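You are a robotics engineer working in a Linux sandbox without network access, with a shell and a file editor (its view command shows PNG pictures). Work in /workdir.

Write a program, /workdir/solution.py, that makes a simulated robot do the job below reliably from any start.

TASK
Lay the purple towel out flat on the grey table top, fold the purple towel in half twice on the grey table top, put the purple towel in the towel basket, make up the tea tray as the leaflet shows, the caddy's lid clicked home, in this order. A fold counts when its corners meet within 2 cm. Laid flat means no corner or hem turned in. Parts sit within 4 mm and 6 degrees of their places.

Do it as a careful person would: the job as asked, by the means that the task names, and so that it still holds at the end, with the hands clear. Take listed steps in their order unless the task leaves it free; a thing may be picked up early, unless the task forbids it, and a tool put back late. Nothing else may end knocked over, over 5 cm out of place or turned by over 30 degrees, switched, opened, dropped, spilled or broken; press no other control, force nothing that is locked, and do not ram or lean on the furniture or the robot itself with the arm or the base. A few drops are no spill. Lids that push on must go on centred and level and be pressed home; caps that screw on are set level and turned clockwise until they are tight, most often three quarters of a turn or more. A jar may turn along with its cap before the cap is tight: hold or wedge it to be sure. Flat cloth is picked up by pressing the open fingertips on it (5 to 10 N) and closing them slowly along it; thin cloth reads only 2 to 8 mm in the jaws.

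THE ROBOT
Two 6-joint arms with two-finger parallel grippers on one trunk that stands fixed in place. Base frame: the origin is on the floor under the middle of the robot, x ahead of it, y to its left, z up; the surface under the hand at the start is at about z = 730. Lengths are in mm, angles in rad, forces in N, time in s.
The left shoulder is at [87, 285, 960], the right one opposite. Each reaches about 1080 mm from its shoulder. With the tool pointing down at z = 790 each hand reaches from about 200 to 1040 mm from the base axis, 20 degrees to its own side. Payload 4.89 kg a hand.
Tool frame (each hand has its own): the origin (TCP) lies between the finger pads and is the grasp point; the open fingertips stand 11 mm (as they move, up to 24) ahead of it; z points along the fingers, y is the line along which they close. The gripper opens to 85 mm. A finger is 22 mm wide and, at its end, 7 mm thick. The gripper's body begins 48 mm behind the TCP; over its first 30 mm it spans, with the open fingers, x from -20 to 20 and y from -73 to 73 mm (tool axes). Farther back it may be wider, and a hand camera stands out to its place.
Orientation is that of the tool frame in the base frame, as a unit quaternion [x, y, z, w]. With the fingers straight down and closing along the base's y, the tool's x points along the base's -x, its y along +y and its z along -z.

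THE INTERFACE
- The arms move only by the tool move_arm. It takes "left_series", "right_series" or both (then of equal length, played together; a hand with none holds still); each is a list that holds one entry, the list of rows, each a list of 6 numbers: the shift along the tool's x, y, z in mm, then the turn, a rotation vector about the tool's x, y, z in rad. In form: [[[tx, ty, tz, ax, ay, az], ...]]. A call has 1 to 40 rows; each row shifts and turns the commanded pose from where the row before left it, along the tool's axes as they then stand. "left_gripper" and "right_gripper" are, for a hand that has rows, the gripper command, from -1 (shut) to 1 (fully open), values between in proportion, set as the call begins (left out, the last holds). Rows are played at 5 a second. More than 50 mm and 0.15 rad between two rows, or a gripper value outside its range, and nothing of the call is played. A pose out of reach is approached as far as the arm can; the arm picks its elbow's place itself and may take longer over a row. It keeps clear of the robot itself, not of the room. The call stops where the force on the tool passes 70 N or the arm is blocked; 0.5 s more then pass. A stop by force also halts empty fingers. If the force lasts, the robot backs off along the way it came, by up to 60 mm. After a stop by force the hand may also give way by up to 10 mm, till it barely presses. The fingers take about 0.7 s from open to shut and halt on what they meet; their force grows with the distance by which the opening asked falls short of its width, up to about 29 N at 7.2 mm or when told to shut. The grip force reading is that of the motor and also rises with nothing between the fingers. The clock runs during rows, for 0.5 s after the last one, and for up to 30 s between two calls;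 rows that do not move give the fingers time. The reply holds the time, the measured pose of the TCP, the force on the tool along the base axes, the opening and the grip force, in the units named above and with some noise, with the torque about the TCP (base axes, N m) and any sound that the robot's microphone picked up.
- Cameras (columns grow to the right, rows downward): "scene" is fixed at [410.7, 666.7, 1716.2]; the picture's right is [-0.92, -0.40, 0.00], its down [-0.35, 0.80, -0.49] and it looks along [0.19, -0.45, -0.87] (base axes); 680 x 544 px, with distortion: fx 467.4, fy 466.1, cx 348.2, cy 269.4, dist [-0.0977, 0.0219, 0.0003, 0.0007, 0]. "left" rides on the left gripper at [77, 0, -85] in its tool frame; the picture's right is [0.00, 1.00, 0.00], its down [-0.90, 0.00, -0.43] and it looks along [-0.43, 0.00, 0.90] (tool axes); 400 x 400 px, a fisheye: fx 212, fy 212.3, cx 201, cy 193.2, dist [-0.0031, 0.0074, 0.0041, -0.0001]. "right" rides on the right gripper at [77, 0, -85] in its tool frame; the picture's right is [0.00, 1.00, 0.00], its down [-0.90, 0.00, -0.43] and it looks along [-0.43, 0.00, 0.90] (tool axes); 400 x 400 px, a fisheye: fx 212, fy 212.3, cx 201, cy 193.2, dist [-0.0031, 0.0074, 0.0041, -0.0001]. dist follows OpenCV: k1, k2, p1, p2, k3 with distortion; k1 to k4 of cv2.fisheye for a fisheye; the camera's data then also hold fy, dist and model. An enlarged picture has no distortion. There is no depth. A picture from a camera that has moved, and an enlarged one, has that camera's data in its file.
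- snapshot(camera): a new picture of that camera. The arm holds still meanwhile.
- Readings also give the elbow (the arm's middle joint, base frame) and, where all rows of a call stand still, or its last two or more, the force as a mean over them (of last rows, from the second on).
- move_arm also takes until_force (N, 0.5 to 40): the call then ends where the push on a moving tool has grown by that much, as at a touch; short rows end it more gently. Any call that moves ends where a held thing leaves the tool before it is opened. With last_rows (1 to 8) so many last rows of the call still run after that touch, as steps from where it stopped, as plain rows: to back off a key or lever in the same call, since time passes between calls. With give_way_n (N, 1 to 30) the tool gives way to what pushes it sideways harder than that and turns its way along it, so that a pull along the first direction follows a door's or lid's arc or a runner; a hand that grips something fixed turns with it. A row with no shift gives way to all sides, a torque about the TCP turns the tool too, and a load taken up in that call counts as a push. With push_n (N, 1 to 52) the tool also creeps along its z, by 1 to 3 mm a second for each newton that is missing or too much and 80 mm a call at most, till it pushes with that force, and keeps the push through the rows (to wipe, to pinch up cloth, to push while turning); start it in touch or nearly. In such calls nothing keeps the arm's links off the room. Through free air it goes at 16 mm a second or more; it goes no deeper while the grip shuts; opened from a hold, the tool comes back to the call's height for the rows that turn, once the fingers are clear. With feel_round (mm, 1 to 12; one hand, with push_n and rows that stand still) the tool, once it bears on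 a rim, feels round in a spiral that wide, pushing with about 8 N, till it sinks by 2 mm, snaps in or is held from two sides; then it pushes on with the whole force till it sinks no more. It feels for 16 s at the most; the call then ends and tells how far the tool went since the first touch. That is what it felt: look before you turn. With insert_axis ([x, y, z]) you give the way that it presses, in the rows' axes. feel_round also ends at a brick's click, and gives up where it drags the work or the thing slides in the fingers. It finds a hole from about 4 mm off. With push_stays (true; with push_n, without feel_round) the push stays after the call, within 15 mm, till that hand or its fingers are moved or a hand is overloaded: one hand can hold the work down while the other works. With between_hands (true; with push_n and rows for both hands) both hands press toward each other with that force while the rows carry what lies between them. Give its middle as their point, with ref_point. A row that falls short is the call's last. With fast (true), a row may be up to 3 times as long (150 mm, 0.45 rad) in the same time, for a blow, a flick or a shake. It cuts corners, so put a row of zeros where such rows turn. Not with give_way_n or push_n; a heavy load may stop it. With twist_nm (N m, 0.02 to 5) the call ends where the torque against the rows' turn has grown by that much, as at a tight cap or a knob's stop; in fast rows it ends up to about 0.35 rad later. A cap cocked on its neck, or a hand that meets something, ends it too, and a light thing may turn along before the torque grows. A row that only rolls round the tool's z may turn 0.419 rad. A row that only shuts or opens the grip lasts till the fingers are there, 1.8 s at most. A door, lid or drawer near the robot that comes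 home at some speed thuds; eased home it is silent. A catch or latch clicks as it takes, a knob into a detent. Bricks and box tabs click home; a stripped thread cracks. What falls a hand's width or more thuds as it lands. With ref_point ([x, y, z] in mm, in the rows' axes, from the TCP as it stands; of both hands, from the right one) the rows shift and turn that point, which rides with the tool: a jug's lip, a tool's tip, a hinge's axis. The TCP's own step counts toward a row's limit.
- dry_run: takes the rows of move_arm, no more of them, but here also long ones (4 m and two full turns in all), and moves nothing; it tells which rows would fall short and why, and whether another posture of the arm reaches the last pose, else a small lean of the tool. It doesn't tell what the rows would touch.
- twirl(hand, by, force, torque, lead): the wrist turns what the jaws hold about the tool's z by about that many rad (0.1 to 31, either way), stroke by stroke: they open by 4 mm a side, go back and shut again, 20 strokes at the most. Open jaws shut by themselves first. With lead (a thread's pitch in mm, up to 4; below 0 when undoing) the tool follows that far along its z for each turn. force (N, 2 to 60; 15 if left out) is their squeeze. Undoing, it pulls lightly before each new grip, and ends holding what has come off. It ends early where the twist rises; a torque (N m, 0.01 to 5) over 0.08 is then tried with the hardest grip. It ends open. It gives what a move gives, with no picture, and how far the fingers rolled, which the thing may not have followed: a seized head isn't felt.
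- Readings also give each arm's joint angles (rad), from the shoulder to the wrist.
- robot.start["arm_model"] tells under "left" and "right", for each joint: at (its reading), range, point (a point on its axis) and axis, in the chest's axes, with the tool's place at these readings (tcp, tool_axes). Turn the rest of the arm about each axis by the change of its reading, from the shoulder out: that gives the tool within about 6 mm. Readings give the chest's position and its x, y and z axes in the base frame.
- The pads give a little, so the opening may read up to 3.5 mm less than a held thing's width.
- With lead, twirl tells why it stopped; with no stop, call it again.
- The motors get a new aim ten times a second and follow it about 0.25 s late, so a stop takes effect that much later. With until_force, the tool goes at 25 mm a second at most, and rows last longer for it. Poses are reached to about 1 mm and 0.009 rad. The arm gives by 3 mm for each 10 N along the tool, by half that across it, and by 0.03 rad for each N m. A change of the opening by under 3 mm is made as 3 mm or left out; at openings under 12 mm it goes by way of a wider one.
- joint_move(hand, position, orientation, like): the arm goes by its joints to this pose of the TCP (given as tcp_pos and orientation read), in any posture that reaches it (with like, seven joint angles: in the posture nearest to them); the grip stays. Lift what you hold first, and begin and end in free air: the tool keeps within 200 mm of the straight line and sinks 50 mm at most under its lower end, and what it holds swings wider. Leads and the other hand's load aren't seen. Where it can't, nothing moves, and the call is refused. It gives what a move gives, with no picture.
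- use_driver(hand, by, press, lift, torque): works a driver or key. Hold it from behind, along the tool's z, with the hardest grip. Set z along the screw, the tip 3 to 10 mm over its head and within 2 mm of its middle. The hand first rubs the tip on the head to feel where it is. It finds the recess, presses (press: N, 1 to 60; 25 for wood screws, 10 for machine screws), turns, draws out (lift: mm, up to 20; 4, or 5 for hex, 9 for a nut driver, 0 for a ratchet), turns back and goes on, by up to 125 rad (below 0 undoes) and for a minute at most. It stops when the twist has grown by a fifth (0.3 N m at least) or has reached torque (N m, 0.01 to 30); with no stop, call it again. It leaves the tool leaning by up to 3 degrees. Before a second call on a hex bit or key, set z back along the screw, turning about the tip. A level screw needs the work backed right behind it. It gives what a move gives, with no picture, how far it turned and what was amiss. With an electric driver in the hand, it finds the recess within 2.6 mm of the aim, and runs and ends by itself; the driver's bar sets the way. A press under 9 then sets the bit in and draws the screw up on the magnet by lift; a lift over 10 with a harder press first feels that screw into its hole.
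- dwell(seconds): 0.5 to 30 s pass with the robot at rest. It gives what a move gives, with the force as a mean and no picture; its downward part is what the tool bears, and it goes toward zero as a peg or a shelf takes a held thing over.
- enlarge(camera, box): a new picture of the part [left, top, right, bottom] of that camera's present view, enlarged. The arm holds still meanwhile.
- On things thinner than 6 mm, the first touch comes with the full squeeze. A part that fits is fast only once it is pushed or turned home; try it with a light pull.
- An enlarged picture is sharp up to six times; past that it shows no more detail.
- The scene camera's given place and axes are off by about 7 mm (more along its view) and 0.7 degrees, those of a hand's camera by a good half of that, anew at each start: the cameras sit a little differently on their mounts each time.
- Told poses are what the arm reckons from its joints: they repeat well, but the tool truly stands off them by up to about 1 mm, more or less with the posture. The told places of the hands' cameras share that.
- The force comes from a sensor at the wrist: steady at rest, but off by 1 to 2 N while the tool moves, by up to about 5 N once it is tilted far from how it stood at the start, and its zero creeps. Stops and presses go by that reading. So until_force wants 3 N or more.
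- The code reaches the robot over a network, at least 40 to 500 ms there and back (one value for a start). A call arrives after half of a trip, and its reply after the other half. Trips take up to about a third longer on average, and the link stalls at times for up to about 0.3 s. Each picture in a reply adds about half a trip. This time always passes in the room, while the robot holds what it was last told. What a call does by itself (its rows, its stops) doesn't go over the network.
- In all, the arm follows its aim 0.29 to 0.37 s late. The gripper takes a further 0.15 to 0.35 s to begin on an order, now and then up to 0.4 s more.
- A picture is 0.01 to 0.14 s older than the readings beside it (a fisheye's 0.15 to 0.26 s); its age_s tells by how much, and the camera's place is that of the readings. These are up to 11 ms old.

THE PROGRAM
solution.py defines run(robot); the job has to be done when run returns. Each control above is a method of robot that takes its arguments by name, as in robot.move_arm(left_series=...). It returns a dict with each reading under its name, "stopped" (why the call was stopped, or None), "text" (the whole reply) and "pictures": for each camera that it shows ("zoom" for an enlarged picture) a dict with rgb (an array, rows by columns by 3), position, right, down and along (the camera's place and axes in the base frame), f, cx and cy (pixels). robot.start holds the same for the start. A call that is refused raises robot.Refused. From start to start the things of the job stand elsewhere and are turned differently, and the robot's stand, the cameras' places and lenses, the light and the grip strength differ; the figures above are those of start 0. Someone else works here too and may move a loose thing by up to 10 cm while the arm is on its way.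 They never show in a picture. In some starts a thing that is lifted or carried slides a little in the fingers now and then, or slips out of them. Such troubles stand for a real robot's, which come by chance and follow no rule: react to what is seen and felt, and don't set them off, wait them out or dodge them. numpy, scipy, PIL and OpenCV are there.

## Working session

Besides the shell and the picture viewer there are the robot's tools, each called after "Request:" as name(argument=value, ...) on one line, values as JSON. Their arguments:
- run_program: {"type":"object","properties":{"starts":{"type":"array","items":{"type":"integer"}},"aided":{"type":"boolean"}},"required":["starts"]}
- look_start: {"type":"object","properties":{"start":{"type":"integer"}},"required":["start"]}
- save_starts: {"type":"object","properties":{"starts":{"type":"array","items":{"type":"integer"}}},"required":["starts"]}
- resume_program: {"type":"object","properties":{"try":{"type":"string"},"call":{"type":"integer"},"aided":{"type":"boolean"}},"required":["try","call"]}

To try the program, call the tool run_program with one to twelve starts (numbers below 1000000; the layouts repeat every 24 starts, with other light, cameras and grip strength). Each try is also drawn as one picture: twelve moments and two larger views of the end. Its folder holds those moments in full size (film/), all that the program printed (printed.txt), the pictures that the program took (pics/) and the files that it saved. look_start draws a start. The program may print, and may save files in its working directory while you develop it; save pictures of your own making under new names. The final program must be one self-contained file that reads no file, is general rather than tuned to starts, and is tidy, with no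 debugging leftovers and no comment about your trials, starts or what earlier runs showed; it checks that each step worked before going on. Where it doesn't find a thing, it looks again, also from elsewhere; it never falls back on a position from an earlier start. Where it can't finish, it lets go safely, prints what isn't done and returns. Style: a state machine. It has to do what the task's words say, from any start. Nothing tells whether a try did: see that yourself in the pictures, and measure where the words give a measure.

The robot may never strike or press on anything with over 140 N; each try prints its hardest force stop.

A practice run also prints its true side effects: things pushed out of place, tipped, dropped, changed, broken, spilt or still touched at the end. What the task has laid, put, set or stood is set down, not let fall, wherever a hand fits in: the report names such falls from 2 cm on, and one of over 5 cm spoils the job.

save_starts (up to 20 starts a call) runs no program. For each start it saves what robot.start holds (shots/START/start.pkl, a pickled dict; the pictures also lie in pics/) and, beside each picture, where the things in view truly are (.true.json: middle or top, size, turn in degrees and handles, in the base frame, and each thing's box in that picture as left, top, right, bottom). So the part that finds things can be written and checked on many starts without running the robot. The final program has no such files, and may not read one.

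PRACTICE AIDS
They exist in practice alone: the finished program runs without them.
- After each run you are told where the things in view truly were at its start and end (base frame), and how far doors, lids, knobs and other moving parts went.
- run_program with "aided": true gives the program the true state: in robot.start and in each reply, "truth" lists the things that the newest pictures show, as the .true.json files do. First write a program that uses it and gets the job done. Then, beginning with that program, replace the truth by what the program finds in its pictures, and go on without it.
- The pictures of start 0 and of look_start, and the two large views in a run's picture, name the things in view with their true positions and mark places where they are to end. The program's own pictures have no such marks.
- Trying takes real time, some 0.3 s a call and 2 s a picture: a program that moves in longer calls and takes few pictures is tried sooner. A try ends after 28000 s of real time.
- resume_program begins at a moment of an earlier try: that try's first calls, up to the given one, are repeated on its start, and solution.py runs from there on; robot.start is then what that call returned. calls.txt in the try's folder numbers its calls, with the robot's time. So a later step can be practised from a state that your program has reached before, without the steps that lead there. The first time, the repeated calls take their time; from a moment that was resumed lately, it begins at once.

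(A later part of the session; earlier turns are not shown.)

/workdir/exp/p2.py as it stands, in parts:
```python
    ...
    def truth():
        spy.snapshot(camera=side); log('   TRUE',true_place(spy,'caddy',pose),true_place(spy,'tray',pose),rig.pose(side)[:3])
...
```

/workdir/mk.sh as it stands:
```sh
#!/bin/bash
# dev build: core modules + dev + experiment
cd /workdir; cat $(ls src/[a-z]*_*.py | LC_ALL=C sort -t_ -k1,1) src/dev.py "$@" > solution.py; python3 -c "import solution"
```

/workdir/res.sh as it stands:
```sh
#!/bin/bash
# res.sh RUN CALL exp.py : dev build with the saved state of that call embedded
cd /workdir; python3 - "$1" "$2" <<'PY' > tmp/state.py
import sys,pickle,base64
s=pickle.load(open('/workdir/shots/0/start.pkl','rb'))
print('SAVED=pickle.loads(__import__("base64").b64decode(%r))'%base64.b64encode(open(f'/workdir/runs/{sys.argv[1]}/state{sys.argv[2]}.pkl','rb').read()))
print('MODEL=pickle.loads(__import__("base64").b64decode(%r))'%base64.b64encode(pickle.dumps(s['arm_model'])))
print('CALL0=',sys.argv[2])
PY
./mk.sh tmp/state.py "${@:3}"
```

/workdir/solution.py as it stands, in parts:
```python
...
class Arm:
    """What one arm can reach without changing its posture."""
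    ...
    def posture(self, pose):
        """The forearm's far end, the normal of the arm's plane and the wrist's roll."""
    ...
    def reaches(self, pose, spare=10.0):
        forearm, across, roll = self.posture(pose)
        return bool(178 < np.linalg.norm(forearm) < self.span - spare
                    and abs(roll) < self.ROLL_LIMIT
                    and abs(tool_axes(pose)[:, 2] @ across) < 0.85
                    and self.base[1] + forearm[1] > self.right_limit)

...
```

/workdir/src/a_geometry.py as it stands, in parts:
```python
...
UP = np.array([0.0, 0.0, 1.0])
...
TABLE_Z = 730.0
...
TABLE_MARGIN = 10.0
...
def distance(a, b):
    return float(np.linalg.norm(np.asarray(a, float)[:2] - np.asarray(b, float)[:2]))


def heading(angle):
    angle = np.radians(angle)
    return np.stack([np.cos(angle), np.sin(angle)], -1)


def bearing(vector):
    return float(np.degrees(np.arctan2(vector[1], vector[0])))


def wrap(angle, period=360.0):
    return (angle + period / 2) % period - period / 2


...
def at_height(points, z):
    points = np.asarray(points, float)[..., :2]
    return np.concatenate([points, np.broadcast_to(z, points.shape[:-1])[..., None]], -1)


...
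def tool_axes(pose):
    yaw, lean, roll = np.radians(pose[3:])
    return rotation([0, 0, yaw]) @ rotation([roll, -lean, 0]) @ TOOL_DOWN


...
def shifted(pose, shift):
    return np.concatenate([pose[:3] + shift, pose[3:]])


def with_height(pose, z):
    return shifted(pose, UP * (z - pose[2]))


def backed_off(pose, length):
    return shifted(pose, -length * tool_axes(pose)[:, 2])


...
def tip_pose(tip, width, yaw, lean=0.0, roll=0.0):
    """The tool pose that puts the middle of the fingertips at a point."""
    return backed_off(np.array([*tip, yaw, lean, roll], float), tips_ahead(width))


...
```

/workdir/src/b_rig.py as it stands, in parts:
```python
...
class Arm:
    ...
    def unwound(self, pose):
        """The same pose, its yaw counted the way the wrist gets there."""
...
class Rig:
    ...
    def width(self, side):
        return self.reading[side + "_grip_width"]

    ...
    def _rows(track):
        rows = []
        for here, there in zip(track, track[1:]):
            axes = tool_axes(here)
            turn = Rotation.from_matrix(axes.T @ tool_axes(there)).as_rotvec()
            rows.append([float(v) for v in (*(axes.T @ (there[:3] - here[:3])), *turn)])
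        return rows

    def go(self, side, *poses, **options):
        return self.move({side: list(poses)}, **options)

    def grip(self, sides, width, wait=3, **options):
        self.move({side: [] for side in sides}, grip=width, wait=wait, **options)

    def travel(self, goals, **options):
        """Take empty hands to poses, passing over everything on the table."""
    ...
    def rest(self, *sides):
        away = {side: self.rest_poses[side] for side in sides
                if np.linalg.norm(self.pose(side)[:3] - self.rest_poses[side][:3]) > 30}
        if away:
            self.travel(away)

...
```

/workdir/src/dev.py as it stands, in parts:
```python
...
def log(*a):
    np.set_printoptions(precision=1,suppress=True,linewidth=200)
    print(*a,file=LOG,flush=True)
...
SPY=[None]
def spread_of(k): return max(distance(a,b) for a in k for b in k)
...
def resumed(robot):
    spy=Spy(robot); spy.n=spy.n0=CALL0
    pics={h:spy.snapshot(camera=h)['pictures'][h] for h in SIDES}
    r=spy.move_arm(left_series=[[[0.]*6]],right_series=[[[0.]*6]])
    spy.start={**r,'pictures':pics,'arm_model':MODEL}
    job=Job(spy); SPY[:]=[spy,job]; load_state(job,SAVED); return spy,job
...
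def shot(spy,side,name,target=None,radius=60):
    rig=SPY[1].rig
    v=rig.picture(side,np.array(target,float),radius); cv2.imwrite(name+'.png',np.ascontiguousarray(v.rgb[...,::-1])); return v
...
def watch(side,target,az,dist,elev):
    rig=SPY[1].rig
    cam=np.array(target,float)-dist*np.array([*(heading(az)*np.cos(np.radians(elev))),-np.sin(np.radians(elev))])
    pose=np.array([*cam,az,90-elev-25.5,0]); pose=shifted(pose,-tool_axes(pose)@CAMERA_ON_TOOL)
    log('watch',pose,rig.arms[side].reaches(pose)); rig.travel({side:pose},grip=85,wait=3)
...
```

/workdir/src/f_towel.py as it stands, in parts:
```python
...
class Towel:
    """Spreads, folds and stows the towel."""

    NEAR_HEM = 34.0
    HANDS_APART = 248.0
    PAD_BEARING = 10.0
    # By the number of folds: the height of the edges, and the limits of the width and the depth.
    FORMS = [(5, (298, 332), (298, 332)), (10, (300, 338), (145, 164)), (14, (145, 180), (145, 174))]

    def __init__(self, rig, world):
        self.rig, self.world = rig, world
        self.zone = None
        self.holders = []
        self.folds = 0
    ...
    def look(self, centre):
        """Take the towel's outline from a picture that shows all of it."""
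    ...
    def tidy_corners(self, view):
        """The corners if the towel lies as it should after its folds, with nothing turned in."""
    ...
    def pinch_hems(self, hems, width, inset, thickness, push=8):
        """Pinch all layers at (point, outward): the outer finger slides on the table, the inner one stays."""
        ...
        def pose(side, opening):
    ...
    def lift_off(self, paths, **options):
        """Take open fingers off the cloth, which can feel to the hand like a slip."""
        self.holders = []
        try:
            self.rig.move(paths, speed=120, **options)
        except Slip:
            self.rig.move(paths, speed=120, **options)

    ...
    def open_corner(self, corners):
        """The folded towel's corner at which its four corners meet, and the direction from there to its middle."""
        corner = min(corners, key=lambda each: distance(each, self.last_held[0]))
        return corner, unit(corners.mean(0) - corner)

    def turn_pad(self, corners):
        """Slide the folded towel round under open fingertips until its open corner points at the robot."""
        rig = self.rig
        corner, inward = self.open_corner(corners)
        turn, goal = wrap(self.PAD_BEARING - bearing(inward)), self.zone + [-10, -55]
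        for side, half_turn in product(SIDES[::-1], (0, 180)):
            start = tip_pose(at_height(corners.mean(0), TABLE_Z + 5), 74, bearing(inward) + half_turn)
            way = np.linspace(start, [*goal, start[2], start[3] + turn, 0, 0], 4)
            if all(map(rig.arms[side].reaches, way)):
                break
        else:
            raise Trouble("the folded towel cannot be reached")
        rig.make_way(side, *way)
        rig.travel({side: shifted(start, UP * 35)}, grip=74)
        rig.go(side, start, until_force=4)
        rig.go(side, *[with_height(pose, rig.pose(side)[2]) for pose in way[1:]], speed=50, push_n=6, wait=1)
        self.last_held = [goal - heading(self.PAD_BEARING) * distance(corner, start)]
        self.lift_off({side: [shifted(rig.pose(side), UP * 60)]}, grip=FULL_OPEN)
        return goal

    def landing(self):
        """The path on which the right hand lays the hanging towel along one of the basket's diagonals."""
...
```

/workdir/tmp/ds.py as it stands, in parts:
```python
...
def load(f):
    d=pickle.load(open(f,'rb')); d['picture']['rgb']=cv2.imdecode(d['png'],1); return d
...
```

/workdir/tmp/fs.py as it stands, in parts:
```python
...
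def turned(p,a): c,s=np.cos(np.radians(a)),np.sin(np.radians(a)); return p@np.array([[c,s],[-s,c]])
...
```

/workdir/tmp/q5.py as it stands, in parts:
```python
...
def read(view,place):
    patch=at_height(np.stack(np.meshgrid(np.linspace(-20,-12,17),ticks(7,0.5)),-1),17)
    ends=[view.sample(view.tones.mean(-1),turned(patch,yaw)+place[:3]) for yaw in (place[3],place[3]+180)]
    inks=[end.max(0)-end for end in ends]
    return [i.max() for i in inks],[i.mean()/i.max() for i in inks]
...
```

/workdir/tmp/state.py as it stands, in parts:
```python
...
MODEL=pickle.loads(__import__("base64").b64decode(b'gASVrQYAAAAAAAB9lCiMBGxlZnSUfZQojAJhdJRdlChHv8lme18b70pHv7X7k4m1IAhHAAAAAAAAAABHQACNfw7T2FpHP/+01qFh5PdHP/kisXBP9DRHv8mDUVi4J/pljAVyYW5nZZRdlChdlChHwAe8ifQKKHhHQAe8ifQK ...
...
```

```bash
cd /workdir && cat > exp/s5.py <<'EOF'
def crel(spy,label,inward):
    spy.snapshot(camera='scene'); t=spy.truth['purple towel'][0]; k=np.array(t['own_corners']); k=k[ORDER[0]] if ORDER else k
    if not ORDER: ORDER.append(np.argsort(k[:,2])); k=k[ORDER[0]]
    p=SPY[1].rig.pose('right'); tip=p[:3]+tool_axes(p)[:,2]*23
    log('C',label,'spread %.0f'%spread_of(k),'(in,left,z rel tip)',turned(k-tip,-inward).round().astype(int).tolist(),'z',(k[:,2]-730).round().tolist(),'w',SPY[1].rig.width('right'))
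ORDER=[]
def run(robot):
    import traceback
    spy,job=resumed(robot); rig,T,w=job.rig,job.towel,job.world; k=job.corners; side='right'
    try:
        path=T.landing(); corner,inward=T.open_corner(k); a=bearing(inward); b=path[0][3]+90
        rig.rest('left'); crel(spy,'pad',a)
        T.pinch_hems({side: (corner, -inward)}, 68, 50, 12, 16); crel(spy,'pinched',a)
        for ahead, height, roll in ((53, 28, 30), (60, 68, 25), (80, 138, 25), (90, 248, 25)):
            rig.go(side, tip_pose(at_height(corner + inward * ahead, TABLE_Z + height), 12, bearing(inward) - 90, 0, roll),speed=100)
            if height in (28,248): crel(spy,'lift %d'%height,a)
        rig.go(side, path[0], speed=130, wait=3)
        rig.go(side, *path[1:], speed=80, wait=1); crel(spy,'landed',b)
        c=at_height(rig.pose(side),745.); log('N',spy.n)
        rig.grip([side], 30); crel(spy,'opened',b)
        clear = backed_off(rig.pose(side), 55)
        T.lift_off({side: [clear, shifted(clear, UP * 60)]}); crel(spy,'off',b)
        c=at_height(np.mean(spy.truth['purple towel'][0]['own_corners'],0),745.)+at_height(heading(b)*20,0.)
        watch('right',c,b+45,170,30); shot(spy,'right','a1',c,60)
        watch('right',c,b-20,170,30); shot(spy,'right','a2',c,60)
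    except Exception: log(traceback.format_exc())
    log('real',time.time()-spy.t0)
EOF
./res.sh 048_start92 197 exp/s5.py
```

```text
(no output)
```

Request:
resume_program(try="048_start92", call=197, aided=true)

```text
start 92: the program ran to its end; ended at 497 s after 26 calls; force stops 0; side effects: none; picture: runs/054_start92/film.png
truly, at the start (base frame, mm): purple towel middle [667.0, 140.0, 750.0], its own corners [[571.0, 178.0, 734.0], [628.0, 77.0, 733.0], [641.0, 22.0, 737.0], [775.0, 261.0, 738.0]], 33% lying open; grey table top top [858.0, 70.0, 730.0], turned -90.0 degrees; chaki basket top [754.0, -297.0, 734.0], turned -87.0 degrees; lacquer tea tray middle [599.0, 419.0, 740.0], turned -97.0 degrees; clay teapot middle [865.0, 537.0, 762.0], turned 54.0 degrees; tea strainer middle [905.0, 348.0, 749.0], turned 17.0 degrees; clay teapot lid middle [946.0, 204.0, 744.0], turned -127.0 degrees; copper caddy middle [534.0, 32.0, 762.0], turned -106.0 degrees; inner caddy lid middle [539.0, -306.0, 739.0], turned -121.0 degrees; celadon cup middle [996.0, 338.0, 758.0], turned 179.0 degrees; celadon cup middle [850.0, -119.0, 758.0], turned 93.0 degrees; wrapped sweet middle [856.0, 108.0, 738.0], turned -73.0 degrees; outer caddy lid middle [650.0, -465.0, 745.0], turned 102.0 degrees; towel basket middle [754.0, -297.0, 744.0], turned -87.0 degrees
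truly, at the end (base frame, mm): purple towel middle [758.0, -293.0, 746.0], its own corners [[739.0, -394.0, 739.0], [697.0, -384.0, 755.0], [680.0, -381.0, 739.0], [697.0, -375.0, 737.0]], 29% lying open; grey table top top [858.0, 70.0, 730.0], turned -90.0 degrees; chaki basket top [754.0, -297.0, 734.0], turned -87.0 degrees; lacquer tea tray middle [599.0, 419.0, 740.0], turned -97.0 degrees; clay teapot middle [865.0, 537.0, 762.0], turned 54.0 degrees; tea strainer middle [905.0, 348.0, 749.0], turned 17.0 degrees; clay teapot lid middle [946.0, 204.0, 744.0], turned -127.0 degrees; copper caddy middle [843.0, 439.0, 762.0], turned -66.0 degrees; inner caddy lid middle [539.0, -306.0, 739.0], turned -121.0 degrees; celadon cup middle [996.0, 338.0, 758.0], turned 179.0 degrees; celadon cup middle [861.0, 258.0, 758.0], turned 123.0 degrees; wrapped sweet middle [781.0, 358.0, 738.0], turned -74.0 degrees; outer caddy lid middle [539.0, -420.0, 745.0], turned 142.0 degrees; towel basket middle [754.0, -297.0, 744.0], turned -87.0 degrees
```

```bash
cd /workdir; grep -v "^   #" runs/054_start92/log.txt | cut -c1-220; python3 -c "
import cv2,numpy as np
cv2.imwrite('tmp/a.png',np.hstack([cv2.resize(cv2.imread('runs/054_start92/%s.png'%n),(560,560)) for n in ('a1','a2')]))"
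```

```text
C pad spread 21 (in,left,z rel tip) [[-164, 4, -313], [-166, 9, -309], [-180, 15, -306], [-164, 1, -287]] z [3.0, 7.0, 10.0, 29.0] w 84.8
C pinched spread 13 (in,left,z rel tip) [[-3, -12, -2], [-5, -7, 2], [-9, -1, 10], [-14, -13, 25]] z [6.0, 10.0, 18.0, 33.0] w 7.6
C lift 28 spread 13 (in,left,z rel tip) [[-3, -12, -3], [-5, -7, 2], [-9, -1, 10], [-13, -13, 25]] z [19.0, 24.0, 32.0, 47.0] w 7.1
C lift 248 spread 12 (in,left,z rel tip) [[-3, -12, -4], [-4, -7, 2], [-8, -1, 11], [-11, -13, 25]] z [245.0, 251.0, 260.0, 274.0] w 7.1
C landed spread 52 (in,left,z rel tip) [[-9, -53, -13], [-4, -7, 3], [-7, -2, 11], [-11, -12, 26]] z [9.0, 25.0, 33.0, 48.0] w 6.7
N 218
C opened spread 53 (in,left,z rel tip) [[-9, -53, -13], [-14, -8, 3], [-17, -1, 8], [-13, -11, 28]] z [9.0, 25.0, 30.0, 50.0] w 30.0
C off spread 60 (in,left,z rel tip) [[13, -52, -122], [-1, -8, -124], [-17, 1, -122], [-8, -14, -106]] z [9.0, 7.0, 9.0, 25.0] w 30.0
watch [ 718.4 -404.2  803.6   92.9   34.5    0. ] False
Traceback (most recent call last):
  File "solution.py", line 2211, in run
    watch('right',c,b+45,170,30); shot(spy,'right','a1',c,60)
    ~~~~~^^^^^^^^^^^^^^^^^^^^^^^
  File "solution.py", line 2181, in watch
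    log('watch',pose,rig.arms[side].reaches(pose)); rig.travel({side:pose},grip=85,wait=3)
                                                    ~~~~~~~~~~^^^^^^^^^^^^^^^^^^^^^^^^^^^^
  File "solution.py", line 791, in travel
    self.move(paths, **options)
    ~~~~~~~~~^^^^^^^^^^^^^^^^^^
  File "solution.py", line 727, in move
    if self._play(paths, speed, grip, wait, options):
       ~~~~~~~~~~^^^^^^^^^^^^^^^^^^^^^^^^^^^^^^^^^^^
  File "solution.py", line 766, in _play
    raise (Slip if "left the tool" in stopped else Trouble)(stopped)
<run_path>.Trouble: stopped in row 21 (right hand): the arm was blocked (forearm on something outside); the commanded pose is now the measured one

real 127.7243390083313[ WARN:0@0.005] global loadsave.cpp:275 findDecoder imread_('runs/054_start92/a1.png'): can't open/read file: check file path/integrity
Traceback (most recent call last):
  File "<string>", line 3, in <module>
    cv2.imwrite('tmp/a.png',np.hstack([cv2.resize(cv2.imread('runs/054_start92/%s.png'%n),(560,560)) for n in ('a1','a2')]))
                                       ~~~~~~~~~~^^^^^^^^^^^^^^^^^^^^^^^^^^^^^^^^^^^^^^^^^^^^^^^^^^^
cv2.error: OpenCV(4.12.0) /io/opencv/modules/imgproc/src/resize.cpp:4208: error: (-215:Assertion failed) !ssize.empty() in function 'resize'
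```

View /workdir/tmp/a.png

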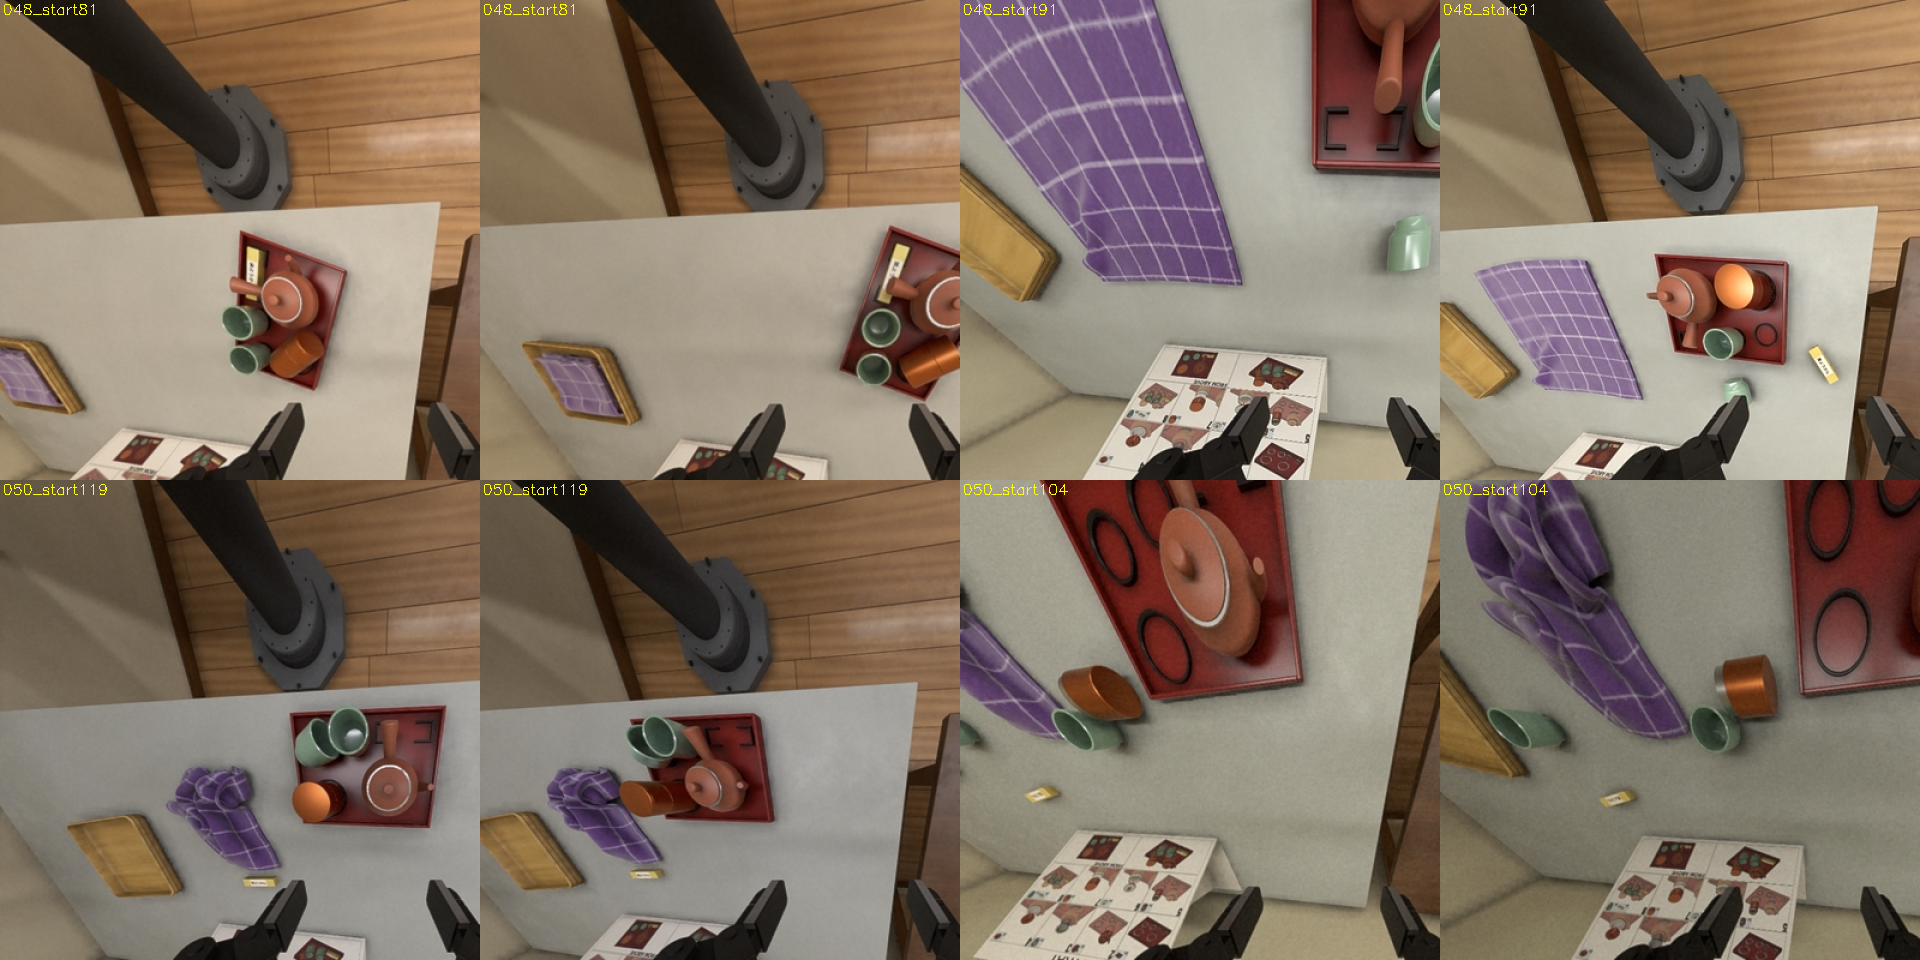

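```bash
cd /workdir && grep -h "zone" runs/04[6-8]_*/log.txt | sort | uniq | awk '{print $3,$4,$5,$6}' | tr '\n' ';'; echo; cat > tmp/r5.py <<'EOF'
import sys; sys.path.insert(0,'/workdir')
from solution import *
s=pickle.load(open('/workdir/shots/0/start.pkl','rb')); arm=Arm('right',s); print(arm.base,arm.hand_length,arm.span)
for edge in (428,528):
  for y in (-250,-150,-50,50,150):
    row=[]
    for b in (0,10,20,30):
      for rho in (55,65,75):
        p=tip_pose((edge-5,y,742),8,b-90,0,rho); f,ac,roll=arm.posture(p); wr=p[:3]-arm.hand_length*tool_axes(p)[:,2]
        row.append('%s%.2f/%d/%d'%('+' if arm.reaches(p) and arm.reaches(shifted(p,at_height(-heading(b)*50,0.))) else '-',abs(tool_axes(p)[:,2]@ac),roll,np.hypot(*wr[:2])))
    print(edge,y,' '.join(row))
EOF
python3 tmp/r5.py
```

```text
[627. -43.] 0.0 ;[628. -7.] 0.0 ;[628. -12.] 0.0 ;[633. 4.] 0.0 ;[673. 19.] 0.0 ;[676. 124.] 0.0 ;[679. 80.] 0.0 ;[681. 40.] 60.0 ;[681. -68.] 0.0 ;[682. 59.] 0.0 ;[686. 45.] 0.0 ;[686. 45.] 70.0 ;[726. 27.] 0.0 ;[730. 50.] 0.0 ;
[  60.  -419.8  960.1] 242.08124000000004 816.9612237269077
428 -250 -0.18/-97/323 +0.23/-96/309 +0.27/-94/300 -0.15/-83/355 +0.20/-84/345 +0.25/-86/340 -0.47/-67/391 -0.62/-68/386 -0.76/-71/383 -0.69/-48/428 -0.84/-43/428 -0.95/-34/428
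428 -150 +0.48/-112/254 +0.57/-108/235 +0.63/-102/223 +0.26/-100/280 +0.31/-98/266 +0.36/-95/258 +0.02/-89/313 +0.02/-89/304 +0.03/-89/299 -0.30/-77/349 +0.38/-79/345 +0.44/-82/343
428 -50 +0.62/-123/211 +0.71/-118/188 +0.78/-109/173 +0.46/-111/226 +0.54/-107/207 +0.60/-101/194 +0.26/-100/251 +0.31/-98/237 +0.34/-95/228 +0.01/-90/283 +0.02/-90/273 +0.02/-90/268
428 50 +0.69/-131/211 +0.78/-125/188 -0.85/-115/173 +0.57/-118/208 +0.65/-113/185 +0.71/-105/170 +0.41/-108/219 +0.47/-104/199 +0.52/-99/185 +0.21/-98/241 +0.24/-96/225 +0.27/-94/215
428 150 +0.73/-137/254 +0.82/-131/235 -0.88/-120/223 +0.63/-124/236 +0.72/-118/214 +0.78/-109/200 +0.50/-113/231 +0.57/-108/207 +0.62/-102/192 +0.33/-104/237 +0.38/-100/216 +0.42/-97/201
528 -250 +0.11/-94/394 +0.14/-93/376 +0.16/-92/365 +0.15/-83/421 +0.18/-85/408 +0.21/-86/399 +0.40/-72/454 +0.48/-75/445 +0.54/-80/439 -0.59/-59/490 +0.70/-63/485 -0.78/-70/483
528 -150 +0.36/-105/340 +0.43/-102/319 +0.47/-98/305 +0.14/-95/361 +0.17/-94/344 +0.19/-92/332 +0.10/-85/389 +0.13/-86/376 +0.14/-87/368 +0.34/-75/422 +0.41/-78/414 +0.46/-82/409
528 -50 +0.51/-114/309 +0.59/-110/286 +0.65/-103/270 +0.34/-104/320 +0.39/-101/300 +0.44/-97/286 +0.13/-95/341 +0.15/-94/324 +0.17/-92/313 +0.10/-85/370 +0.12/-86/357 +0.14/-87/349
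528 50 +0.61/-122/309 +0.69/-116/286 +0.75/-107/270 +0.46/-111/308 +0.53/-107/285 +0.59/-101/270 +0.28/-102/319 +0.33/-99/298 +0.37/-96/284 +0.08/-93/339 +0.09/-92/322 +0.10/-91/310
528 150 +0.66/-128/340 +0.75/-122/319 +0.81/-111/305 +0.55/-117/328 +0.62/-111/305 +0.68/-104/289 +0.39/-107/327 +0.45/-103/304 +0.49/-98/288 +0.21/-98/336 +0.24/-96/315 +0.27/-94/301
```

```bash
cd /workdir && python3 - <<'EOF'
p='src/f_towel.py'; s=open(p).read()
def rep(a,b):
    global s
    assert s.count(a)==1,(s.count(a),a); s=s.replace(a,b)
rep("PAD_BEARING = 10.0","PAD_BEARING = 16.0\n    OVERHANG = 46.0")
rep('''        """Slide the folded towel round under open fingertips until its open corner points at the robot."""''',
'''        """Slide the folded towel under open fingertips until its open corner stands out over the front edge."""''')
rep('''        turn, goal = wrap(self.PAD_BEARING - bearing(inward)), self.zone + [-10, -55]
''','''        turn, reach = wrap(self.PAD_BEARING - bearing(inward)), distance(corner, corners.mean(0))
        goal = np.array([self.world.front - TABLE_MARGIN - self.OVERHANG + reach * heading(self.PAD_BEARING)[0],
                         self.zone[1] - 50])
''')
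rep("heading(self.PAD_BEARING) * distance(corner, start)]","heading(self.PAD_BEARING) * reach]")
open(p,'w').write(s)
EOF
cat > exp/s6.py <<'EOF'
def crel(spy,label,inward,ref=None):
    spy.snapshot(camera='scene'); t=spy.truth['purple towel'][0]; k=np.array(t['own_corners']); k=k[ORDER[0]] if ORDER else k
    if not ORDER: ORDER.append(np.argsort(k[:,2])); k=k[ORDER[0]]
    p=SPY[1].rig.pose('right'); tip=p[:3]+tool_axes(p)[:,2]*23 if ref is None else k[0]
    log('C',label,'spread %.0f'%spread_of(k),turned(k-tip,-inward).round().astype(int).tolist(),'z',(k[:,2]-730).round().tolist(),'w',SPY[1].rig.width('right'),k[0].round(),'n',spy.n)
ORDER=[]
def run(robot):
    import traceback
    spy,job=resumed(robot); rig,T,w=job.rig,job.towel,job.world; k=job.corners; side='right'
    try:
        crel(spy,'pad',8,1)
        k=T.tidy_corners(T.look(T.turn_pad(k)))
        path=T.landing(); corner,inward=T.open_corner(k); a=bearing(inward); b=path[0][3]+90; edge=w.front-TABLE_MARGIN
        log('corner',corner,a,'edge',edge)
        rig.rest('left'); crel(spy,'slid',a,1)
        tip=at_height(corner+inward*min(40,(edge-6-corner[0])/inward[0]),TABLE_Z+10)
        pose=tip_pose(tip,8,a-90,0,60); back=shifted(pose,at_height(-inward*45,0.))
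        rig.travel({side:shifted(back,UP*60)},grip=75); rig.go(side,back,speed=100); log('touch',rig.go(side,pose,until_force=6))
        crel(spy,'at',a); shot(spy,side,'a1',tip,70)
        rig.grip([side],30); rig.grip([side],0,wait=4); crel(spy,'pinched',a); shot(spy,side,'a2',tip,70)
        for ahead, height, roll in ((8, 40, 50), (25, 80, 35), (55, 140, 25), (90, 248, 25)):
            rig.go(side, tip_pose(at_height(tip[:2] + inward * ahead, TABLE_Z + height), 12, a - 90, 0, roll),speed=100)
            if height in (248,): crel(spy,'lift %d'%height,a)
        rig.go(side, path[0], speed=130, wait=3); log('N',spy.n)
        rig.go(side, *path[1:], speed=80, wait=1); crel(spy,'landed',b)
        c=at_height(rig.pose(side),745.); shot(spy,side,'a3',c,70)
        rig.grip([side], 30); crel(spy,'opened',b)
        clear = backed_off(rig.pose(side), 55)
        T.lift_off({side: [clear, shifted(clear, UP * 60)]}); crel(spy,'off',b,1); shot(spy,side,'a4',c,100)
        T.tidy_corners(T.look(w.basket[:2]))
    except Exception: log(traceback.format_exc())
    log('real',time.time()-spy.t0)
EOF
./res.sh 048_start92 197 exp/s6.py; cat > tmp/sh.py <<'EOF'
import cv2,numpy as np,sys,glob
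fs=sorted(sum((glob.glob('/workdir/runs/'+p) for p in sys.argv[2:]),[])); n=int(sys.argv[1])
ims=[cv2.resize(cv2.imread(f),(n,n),interpolation=cv2.INTER_AREA) for f in fs]; per=min(len(ims),1600//n)
ims+=[np.zeros_like(ims[0])]*(-len(ims)%per)
cv2.imwrite('/workdir/tmp/a.png',np.vstack([np.hstack(ims[i:i+per]) for i in range(0,len(ims),per)])); print(len(fs))
EOF
```

```text
(no output)
```

Request:
resume_program(try="048_start92", call=197, aided=true)

```text
start 92: the program ran to its end; ended at 478 s after 14 calls; force stops 0; side effects: none; picture: runs/055_start92/film.png
truly, at the start (base frame, mm): purple towel middle [667.0, 140.0, 750.0], its own corners [[571.0, 178.0, 734.0], [628.0, 77.0, 733.0], [641.0, 22.0, 737.0], [775.0, 261.0, 738.0]], 33% lying open; grey table top top [858.0, 70.0, 730.0], turned -90.0 degrees; chaki basket top [754.0, -297.0, 734.0], turned -87.0 degrees; lacquer tea tray middle [599.0, 419.0, 740.0], turned -97.0 degrees; clay teapot middle [865.0, 537.0, 762.0], turned 54.0 degrees; tea strainer middle [905.0, 348.0, 749.0], turned 17.0 degrees; clay teapot lid middle [946.0, 204.0, 744.0], turned -127.0 degrees; copper caddy middle [534.0, 32.0, 762.0], turned -106.0 degrees; inner caddy lid middle [539.0, -306.0, 739.0], turned -121.0 degrees; celadon cup middle [996.0, 338.0, 758.0], turned 179.0 degrees; celadon cup middle [850.0, -119.0, 758.0], turned 93.0 degrees; wrapped sweet middle [856.0, 108.0, 738.0], turned -73.0 degrees; outer caddy lid middle [650.0, -465.0, 745.0], turned 102.0 degrees; towel basket middle [754.0, -297.0, 744.0], turned -87.0 degrees
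truly, at the end (base frame, mm): purple towel middle [541.0, -35.0, 742.0], its own corners [[451.0, -68.0, 719.0], [445.0, -71.0, 754.0], [431.0, -62.0, 726.0], [447.0, -64.0, 725.0]], 27% lying open; grey table top top [858.0, 70.0, 730.0], turned -90.0 degrees; chaki basket top [754.0, -297.0, 734.0], turned -87.0 degrees; lacquer tea tray middle [599.0, 419.0, 740.0], turned -97.0 degrees; clay teapot middle [865.0, 537.0, 762.0], turned 54.0 degrees; tea strainer middle [905.0, 348.0, 749.0], turned 17.0 degrees; clay teapot lid middle [946.0, 204.0, 744.0], turned -127.0 degrees; copper caddy middle [843.0, 439.0, 762.0], turned -66.0 degrees; inner caddy lid middle [539.0, -306.0, 739.0], turned -121.0 degrees; celadon cup middle [996.0, 338.0, 758.0], turned 179.0 degrees; celadon cup middle [861.0, 258.0, 758.0], turned 123.0 degrees; wrapped sweet middle [781.0, 358.0, 738.0], turned -74.0 degrees; outer caddy lid middle [539.0, -420.0, 745.0], turned 142.0 degrees; towel basket middle [754.0, -297.0, 744.0], turned -87.0 degrees
```

```bash
cd /workdir; grep -v "^   #" runs/055_start92/log.txt | cut -c1-220; python3 tmp/sh.py 400 '055_*/a?.png'
```

```text
C pad spread 21 [[0, 0, 0], [-1, 4, 4], [-16, 10, 7], [1, -3, 26]] z [3.0, 7.0, 10.0, 29.0] w 84.8 [567. -57. 733.] n 201
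  * tidy? 2 [[505.0, 77.0], [429.0, -64.0], [570.0, -145.0], [646.0, -2.0]] [160.9 162.5 162.6 161.2] [-6.1 -6.4 -1.8 -4. ] 0.99 0.24
corner [428.6 -64.4] 15.830630698742587 edge 471.0
C slid spread 21 [[0, 0, 0], [-3, 5, 6], [-18, 11, 7], [-7, -1, 35]] z [-11.0, -5.0, -4.0, 24.0] w 85.3 [451. -68. 719.] n 208
  * ASTRAY {'right': (array([400.8, -71.6, 826.1, -74.1,  -0. ,  59.8]), array([401.9, -72. , 751.9, -74.2,   0. ,  60. ]))}
  * ASTRAY {'right': (array([400.8, -71.6, 826. , -74.1,  -0. ,  59.8]), array([401.9, -72. , 751.9, -74.2,   0. ,  60. ]))}
Traceback (most recent call last):
  File "solution.py", line 2208, in run
    rig.travel({side:shifted(back,UP*60)},grip=75); rig.go(side,back,speed=100); log('touch',rig.go(side,pose,until_force=6))
                                                    ~~~~~~^^^^^^^^^^^^^^^^^^^^^
  File "solution.py", line 779, in go
    return self.move({side: list(poses)}, **options)
           ~~~~~~~~~^^^^^^^^^^^^^^^^^^^^^^^^^^^^^^^^
  File "solution.py", line 734, in move
    raise Trouble(f"the {min(paths)} hand fell short of its goal")
<run_path>.Trouble: the right hand fell short of its goal

real 42.03010368347168Traceback (most recent call last):
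  File "/workdir/tmp/sh.py", line 4, in <module>
    ims+=[np.zeros_like(ims[0])]*(-len(ims)%per)
                        ~~~^^^
IndexError: list index out of range
```

```bash
cd /workdir && grep "^   #" runs/055_start92/log.txt | tail -4 | cut -c1-600
```

```text
   #208 snapshot {'camera': 'scene'}
   #209 475.4 r [400.7, -71.9, 826.9, -74.1, -0.2, 59.8] F[1.4, 1.4, -1.3] w75.2 g0.0 j103   
   #210 476.4 r [400.8, -71.6, 826.1, -74.1, -0.0, 59.8] F[1.4, 1.2, -1.3] w75.2 g0.0 j103   
   #211 477.5 r [400.8, -71.6, 826.0, -74.1, -0.0, 59.8] F[1.4, 1.2, -1.4] w75.2 g0.0 j103   
```

```bash
cd /workdir && cat > exp/s7.py <<'EOF'
def probe(spy,rig,side,poses):
    rows=rig._rows([rig.pose(side)]+[rig.arms[side].unwound(p) for p in poses])
    r=spy.robot.dry_run(**{side+'_series':[rows]}); return r['text']
def run(robot):
    import traceback
    spy,job=resumed(robot); rig,T,w=job.rig,job.towel,job.world; side='right'
    try:
        rig.rest('left'); log(MODEL['right']['range'])
        for edge in (471,428):
          for y in (-140,-60,30):
            for a,rho in ((16,60),(16,50),(16,45),(0,60),(30,60),(30,50)):
                pose=tip_pose((edge-6,y,740),8,a-90,0,rho); back=shifted(pose,at_height(-heading(a)*45,0.))
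                log(edge,y,a,rho,probe(spy,rig,side,[with_height(back,885),shifted(back,UP*60),back,pose])[:260].replace('\n',' '))
    except Exception: log(traceback.format_exc())
    log('real',time.time()-spy.t0)
EOF
./res.sh 048_start92 197 exp/s7.py
```

```text
(no output)
```

Request:
resume_program(try="048_start92", call=197, aided=true)

```text
start 92: the program ran to its end; ended at 465 s after 39 calls; force stops 0; side effects: none; picture: runs/056_start92/film.png
truly, at the start (base frame, mm): purple towel middle [667.0, 140.0, 750.0], its own corners [[571.0, 178.0, 734.0], [628.0, 77.0, 733.0], [641.0, 22.0, 737.0], [775.0, 261.0, 738.0]], 33% lying open; grey table top top [858.0, 70.0, 730.0], turned -90.0 degrees; chaki basket top [754.0, -297.0, 734.0], turned -87.0 degrees; lacquer tea tray middle [599.0, 419.0, 740.0], turned -97.0 degrees; clay teapot middle [865.0, 537.0, 762.0], turned 54.0 degrees; tea strainer middle [905.0, 348.0, 749.0], turned 17.0 degrees; clay teapot lid middle [946.0, 204.0, 744.0], turned -127.0 degrees; copper caddy middle [534.0, 32.0, 762.0], turned -106.0 degrees; inner caddy lid middle [539.0, -306.0, 739.0], turned -121.0 degrees; celadon cup middle [996.0, 338.0, 758.0], turned 179.0 degrees; celadon cup middle [850.0, -119.0, 758.0], turned 93.0 degrees; wrapped sweet middle [856.0, 108.0, 738.0], turned -73.0 degrees; outer caddy lid middle [650.0, -465.0, 745.0], turned 102.0 degrees; towel basket middle [754.0, -297.0, 744.0], turned -87.0 degrees
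truly, at the end (base frame, mm): purple towel middle [665.0, -35.0, 743.0], its own corners [[567.0, -57.0, 733.0], [568.0, -60.0, 759.0], [550.0, -49.0, 740.0], [565.0, -53.0, 737.0]], 27% lying open; grey table top top [858.0, 70.0, 730.0], turned -90.0 degrees; chaki basket top [754.0, -297.0, 734.0], turned -87.0 degrees; lacquer tea tray middle [599.0, 419.0, 740.0], turned -97.0 degrees; clay teapot middle [865.0, 537.0, 762.0], turned 54.0 degrees; tea strainer middle [905.0, 348.0, 749.0], turned 17.0 degrees; clay teapot lid middle [946.0, 204.0, 744.0], turned -127.0 degrees; copper caddy middle [843.0, 439.0, 762.0], turned -66.0 degrees; inner caddy lid middle [539.0, -306.0, 739.0], turned -121.0 degrees; celadon cup middle [996.0, 338.0, 758.0], turned 179.0 degrees; celadon cup middle [861.0, 258.0, 758.0], turned 123.0 degrees; wrapped sweet middle [781.0, 358.0, 738.0], turned -74.0 degrees; outer caddy lid middle [539.0, -420.0, 745.0], turned 142.0 degrees; towel basket middle [754.0, -297.0, 744.0], turned -87.0 degrees; leaflet middle [1103.0, 26.0, 863.0], turned -90.0 degrees
```

```bash
cd /workdir; grep -v "^   #" runs/056_start92/log.txt | cut -c1-230; tail -3 runs/055_start92/calls.txt | cut -c1-300
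```

```text
[[-2.96706, 2.96706], [-1.65806, 1.95477], [0.0, 0.0], [0.03491, 2.86234], [-1.15192, 4.76475], [-2.96706, 2.96706], [-3.05433, 3.05433]]
471 -140 16 60 right hand would fall short: row 2, 3, 4 (row 2: the arm would meet the robot's body; short by 18.0 mm and 0.0 rad; no clear posture reaches the last pose from here; it does with the tool turned by [-0.07, 0.244, 0.
471 -140 16 50 right hand would fall short: row 3, 4 (row 3: the arm would meet the robot's body; short by 30.0 mm and 0.0 rad; no clear posture reaches the last pose from here; it does with the tool turned by [-0.07, 0.244, 0.0] 
471 -140 16 45 right hand would fall short: row 3 (row 3: the arm would meet the robot's body; short by 5.0 mm and 0.0 rad; another posture of the arm reaches the last pose)
471 -140 0 60 right hand would fall short: row 2, 3, 4 (row 2: the arm would meet the robot's body; short by 12.0 mm and 0.0 rad; no clear posture reaches the last pose from here; it does with the tool turned by [0.0, 0.262, 0.0] 
471 -140 30 60 right hand would fall short: row 1, 2, 3, 4 (row 1: the arm would meet the robot's body; short by 22.0 mm and 0.087 rad; no clear posture reaches the last pose from here; it does with the tool turned by [-0.14, 0.22
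471 -140 30 50 right hand would fall short: row 1, 2, 3 (row 1: the arm would meet the robot's body; short by 5.0 mm and 0.017 rad; another posture of the arm reaches the last pose)
471 -60 16 60 right hand would fall short: row 2, 3, 4 (row 2: the arm would meet the robot's body; short by 17.0 mm and 0.0 rad; no clear posture reaches the last pose from here; it does with the tool turned by [-0.07, 0.244, 0.0
471 -60 16 50 right hand would fall short: row 3, 4 (row 3: the arm would meet the robot's body; short by 28.0 mm and 0.0 rad; another posture of the arm reaches the last pose)
471 -60 16 45 every row is in reach
471 -60 0 60 right hand would fall short: row 2, 3, 4 (row 2: the arm would meet the robot's body; short by 5.0 mm and 0.0 rad; no clear posture reaches the last pose from here; it does with the tool turned by [0.0, 0.262, 0.0] ra
471 -60 30 60 right hand would fall short: row 2, 3, 4 (row 2: the arm would meet the robot's body; short by 12.0 mm and 0.0 rad; another posture of the arm reaches the last pose)
471 -60 30 50 right hand would fall short: row 3 (row 3: the arm would meet the robot's body; short by 20.0 mm and 0.0 rad; another posture of the arm reaches the last pose)
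471 30 16 60 right hand would fall short: row 2, 3, 4 (row 2: the arm would meet the robot's body; short by 14.0 mm and 0.0 rad; no clear posture reaches the last pose from here; it does with the tool turned by [-0.07, 0.244, 0.0]
471 30 16 50 right hand would fall short: row 3, 4 (row 3: the arm would meet the robot's body; short by 20.0 mm and 0.0 rad; another posture of the arm reaches the last pose)
471 30 16 45 every row is in reach
471 30 0 60 right hand would fall short: row 3, 4 (row 3: the arm would meet the robot's body; short by 58.0 mm and 0.0 rad; no clear posture reaches the last pose from here; it does with the tool turned by [0.0, 0.262, 0.0] rad a
471 30 30 60 right hand would fall short: row 2, 3, 4 (row 2: the arm would meet the robot's body; short by 9.0 mm and 0.0 rad; another posture of the arm reaches the last pose)
471 30 30 50 right hand would fall short: row 3 (row 3: the arm would meet the robot's body; short by 14.0 mm and 0.0 rad; another posture of the arm reaches the last pose)
428 -140 16 60 right hand would fall short: row 1, 2, 3, 4 (row 1: the arm would meet the robot's body; short by 24.0 mm and 0.087 rad; another posture of the arm reaches the last pose)
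428 -140 16 50 right hand would fall short: row 1, 2, 3, 4 (row 1: the arm would meet the robot's body; short by 5.0 mm and 0.017 rad; no clear posture reaches the last pose from here; it does with the tool turned by [-0.07, 0.244
428 -140 16 45 right hand would fall short: row 3, 4 (row 3: the arm would meet the robot's body; short by 35.0 mm and 0.0 rad; no clear posture reaches the last pose from here; it does with the tool turned by [-0.07, 0.244, 0.0] 
428 -140 0 60 right hand would fall short: row 2, 3, 4 (row 2: the arm would meet the robot's body; short by 9.0 mm and 0.0 rad; no clear posture reaches the last pose from here; it does with the tool turned by [0.122, 0.0, 0.227]
428 -140 30 60 right hand would fall short: row 1, 2, 3, 4 (row 1: the arm would meet the robot's body; short by 57.0 mm and 0.192 rad; another posture of the arm reaches the last pose)
428 -140 30 50 right hand would fall short: row 1, 2, 3, 4 (row 1: the arm would meet the robot's body; short by 39.0 mm and 0.122 rad; no clear posture reaches the last pose from here; it does with the tool turned by [-0.14, 0.22
428 -60 16 60 right hand would fall short: row 2, 3, 4 (row 2: the arm would meet the robot's body; short by 15.0 mm and 0.0 rad; no clear posture reaches the last pose from here; it does with the tool turned by [0.14, -0.157, 0.1
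428 -60 16 50 right hand would fall short: row 3, 4 (row 3: the arm would meet the robot's body; short by 25.0 mm and 0.0 rad; no clear posture reaches the last pose from here; it does with the tool turned by [-0.07, 0.244, 0.0] r
428 -60 16 45 right hand would fall short: row 4 (row 4: the arm would meet the robot's body; short by 31.0 mm and 0.0 rad; another posture of the arm reaches the last pose)
428 -60 0 60 right hand would fall short: row 3, 4 (row 3: the arm would meet the robot's body; short by 60.0 mm and 0.0 rad; no clear posture reaches the last pose from here; it does with the tool turned by [0.0, 0.262, 0.0] rad 
428 -60 30 60 right hand would fall short: row 2, 3, 4 (row 2: the arm would meet the robot's body; short by 20.0 mm and 0.0 rad; no clear posture reaches the last pose from here; it does with the tool turned by [-0.14, 0.227, 0.0
428 -60 30 50 right hand would fall short: row 3, 4 (row 3: the arm would meet the robot's body; short by 30.0 mm and 0.0 rad; no clear posture reaches the last pose from here; it does with the tool turned by [-0.14, 0.227, 0.0] r
428 30 16 60 right hand would fall short: row 2, 3, 4 (row 2: the arm would meet the robot's body; short by 12.0 mm and 0.0 rad; no clear posture reaches the last pose from here; it does with the tool turned by [-0.07, 0.244, 0.0]
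428 30 16 50 right hand would fall short: row 3, 4 (row 3: the arm would meet the robot's body; short by 20.0 mm and 0.0 rad; no clear posture reaches the last pose from here; it does with the tool turned by [-0.07, 0.244, 0.0] ra
428 30 16 45 every row is in reach
428 30 0 60 right hand would fall short: row 3, 4 (row 3: the arm would meet the robot's body; short by 50.0 mm and 0.0 rad; no clear posture reaches the last pose from here; it does with the tool turned by [0.0, 0.262, 0.0] rad a
428 30 30 60 right hand would fall short: row 2, 3, 4 (row 2: the arm would meet the robot's body; short by 18.0 mm and 0.0 rad; no clear posture reaches the last pose from here; it does with the tool turned by [-0.14, 0.227, 0.0]
428 30 30 50 right hand would fall short: row 3, 4 (row 3: the arm would meet the robot's body; short by 29.0 mm and 0.0 rad; no clear posture reaches the last pose from here; it does with the tool turned by [-0.14, 0.227, 0.0] ra
real 16.357329845428467
209 475.4 s move_arm
210 476.4 s move_arm
211 477.5 s move_arm
```

```bash
cd /workdir && cat > exp/s8.py <<'EOF'
def probe(spy,rig,side,poses):
    rows=rig._rows([rig.pose(side)]+[rig.arms[side].unwound(p) for p in poses])
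    t=spy.robot.dry_run(**{side+'_series':[rows]})['text']
    import re
    return 'ok' if 'every row' in t else re.sub(r'.*short: (row [\d, ]+) \(row \d: (.{24}).*',r'\1\2',t.replace('\n',' '))[:40]
def crel(spy,label,inward,ref=None):
    spy.snapshot(camera='scene'); t=spy.truth['purple towel'][0]; k=np.array(t['own_corners']); k=k[ORDER[0]] if ORDER else k
    if not ORDER: ORDER.append(np.argsort(k[:,2])); k=k[ORDER[0]]
    p=SPY[1].rig.pose('right'); tip=p[:3]+tool_axes(p)[:,2]*23 if ref is None else k[0]
    log('C',label,'spread %.0f'%spread_of(k),turned(k-tip,-inward).round().astype(int).tolist(),'z',(k[:,2]-730).round().tolist(),'w',SPY[1].rig.width('right'),k[0].round(),'n',spy.n)
ORDER=[]
def run(robot):
    import traceback
    spy,job=resumed(robot); rig,T,w=job.rig,job.towel,job.world; k=job.corners; side='right'
    try:
        rig.rest('left')
        for edge in (428,528):
          for y in (-100,0,100):
            out=[]
            for a,rho in ((-30,60),(-45,60),(-45,70),(-60,60),(-60,75)):
                pose=tip_pose((edge-6,y,740),8,a-90,0,rho); back=shifted(pose,at_height(-heading(a)*45,0.))
                out.append(f'{a}/{rho} {rig.arms[side].reaches(back)} '+probe(spy,rig,side,[with_height(back,885),shifted(back,UP*60),back,pose]))
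            log(edge,y,' | '.join(out))
        path=T.landing(); corner,inward=T.open_corner(k); a=bearing(inward); b=path[0][3]+90
        crel(spy,'pad',a,1)
        T.pinch_hems({side: (corner, -inward)}, 78, 64, 12, 16); crel(spy,'pinched',a)
        for ahead, height, roll in ((67, 28, 30), (74, 68, 25), (90, 138, 25), (100, 248, 25)):
            rig.go(side, tip_pose(at_height(corner + inward * ahead, TABLE_Z + height), 12, bearing(inward) - 90, 0, roll),speed=100)
        rig.go(side, path[0], speed=130, wait=3); crel(spy,'over',b)
        rig.go(side, *path[1:], speed=80, wait=1); crel(spy,'landed',b)
        c=at_height(rig.pose(side),745.)
        rig.grip([side], 30); crel(spy,'opened',b)
        clear = backed_off(rig.pose(side), 55)
        T.lift_off({side: [clear, shifted(clear, UP * 60)]}); crel(spy,'off',b,1); shot(spy,side,'a4',c,100)
        T.tidy_corners(T.look(w.basket[:2]))
    except Exception: log(traceback.format_exc())
    log('real',time.time()-spy.t0)
EOF
./res.sh 048_start92 197 exp/s8.py
```

```text
(no output)
```

Request:
resume_program(try="048_start92", call=197, aided=true)

```text
start 92: the program ran to its end; ended at 506 s after 57 calls; force stops 0; side effects: none; picture: runs/057_start92/film.png
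truly, at the start (base frame, mm): purple towel middle [667.0, 140.0, 750.0], its own corners [[571.0, 178.0, 734.0], [628.0, 77.0, 733.0], [641.0, 22.0, 737.0], [775.0, 261.0, 738.0]], 33% lying open; grey table top top [858.0, 70.0, 730.0], turned -90.0 degrees; chaki basket top [754.0, -297.0, 734.0], turned -87.0 degrees; lacquer tea tray middle [599.0, 419.0, 740.0], turned -97.0 degrees; clay teapot middle [865.0, 537.0, 762.0], turned 54.0 degrees; tea strainer middle [905.0, 348.0, 749.0], turned 17.0 degrees; clay teapot lid middle [946.0, 204.0, 744.0], turned -127.0 degrees; copper caddy middle [534.0, 32.0, 762.0], turned -106.0 degrees; inner caddy lid middle [539.0, -306.0, 739.0], turned -121.0 degrees; celadon cup middle [996.0, 338.0, 758.0], turned 179.0 degrees; celadon cup middle [850.0, -119.0, 758.0], turned 93.0 degrees; wrapped sweet middle [856.0, 108.0, 738.0], turned -73.0 degrees; outer caddy lid middle [650.0, -465.0, 745.0], turned 102.0 degrees; towel basket middle [754.0, -297.0, 744.0], turned -87.0 degrees
truly, at the end (base frame, mm): purple towel middle [749.0, -305.0, 747.0], its own corners [[694.0, -381.0, 737.0], [684.0, -392.0, 760.0], [671.0, -388.0, 739.0], [685.0, -384.0, 740.0]], 27% lying open; grey table top top [858.0, 70.0, 730.0], turned -90.0 degrees; chaki basket top [754.0, -297.0, 734.0], turned -87.0 degrees; lacquer tea tray middle [599.0, 419.0, 740.0], turned -97.0 degrees; clay teapot middle [865.0, 537.0, 762.0], turned 54.0 degrees; tea strainer middle [905.0, 348.0, 749.0], turned 17.0 degrees; clay teapot lid middle [946.0, 204.0, 744.0], turned -127.0 degrees; copper caddy middle [843.0, 439.0, 762.0], turned -66.0 degrees; inner caddy lid middle [539.0, -306.0, 739.0], turned -121.0 degrees; celadon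 cup middle [996.0, 338.0, 758.0], turned 179.0 degrees; celadon cup middle [861.0, 258.0, 758.0], turned 123.0 degrees; wrapped sweet middle [781.0, 358.0, 738.0], turned -74.0 degrees; outer caddy lid middle [539.0, -420.0, 745.0], turned 142.0 degrees; towel basket middle [754.0, -297.0, 744.0], turned -87.0 degrees
```

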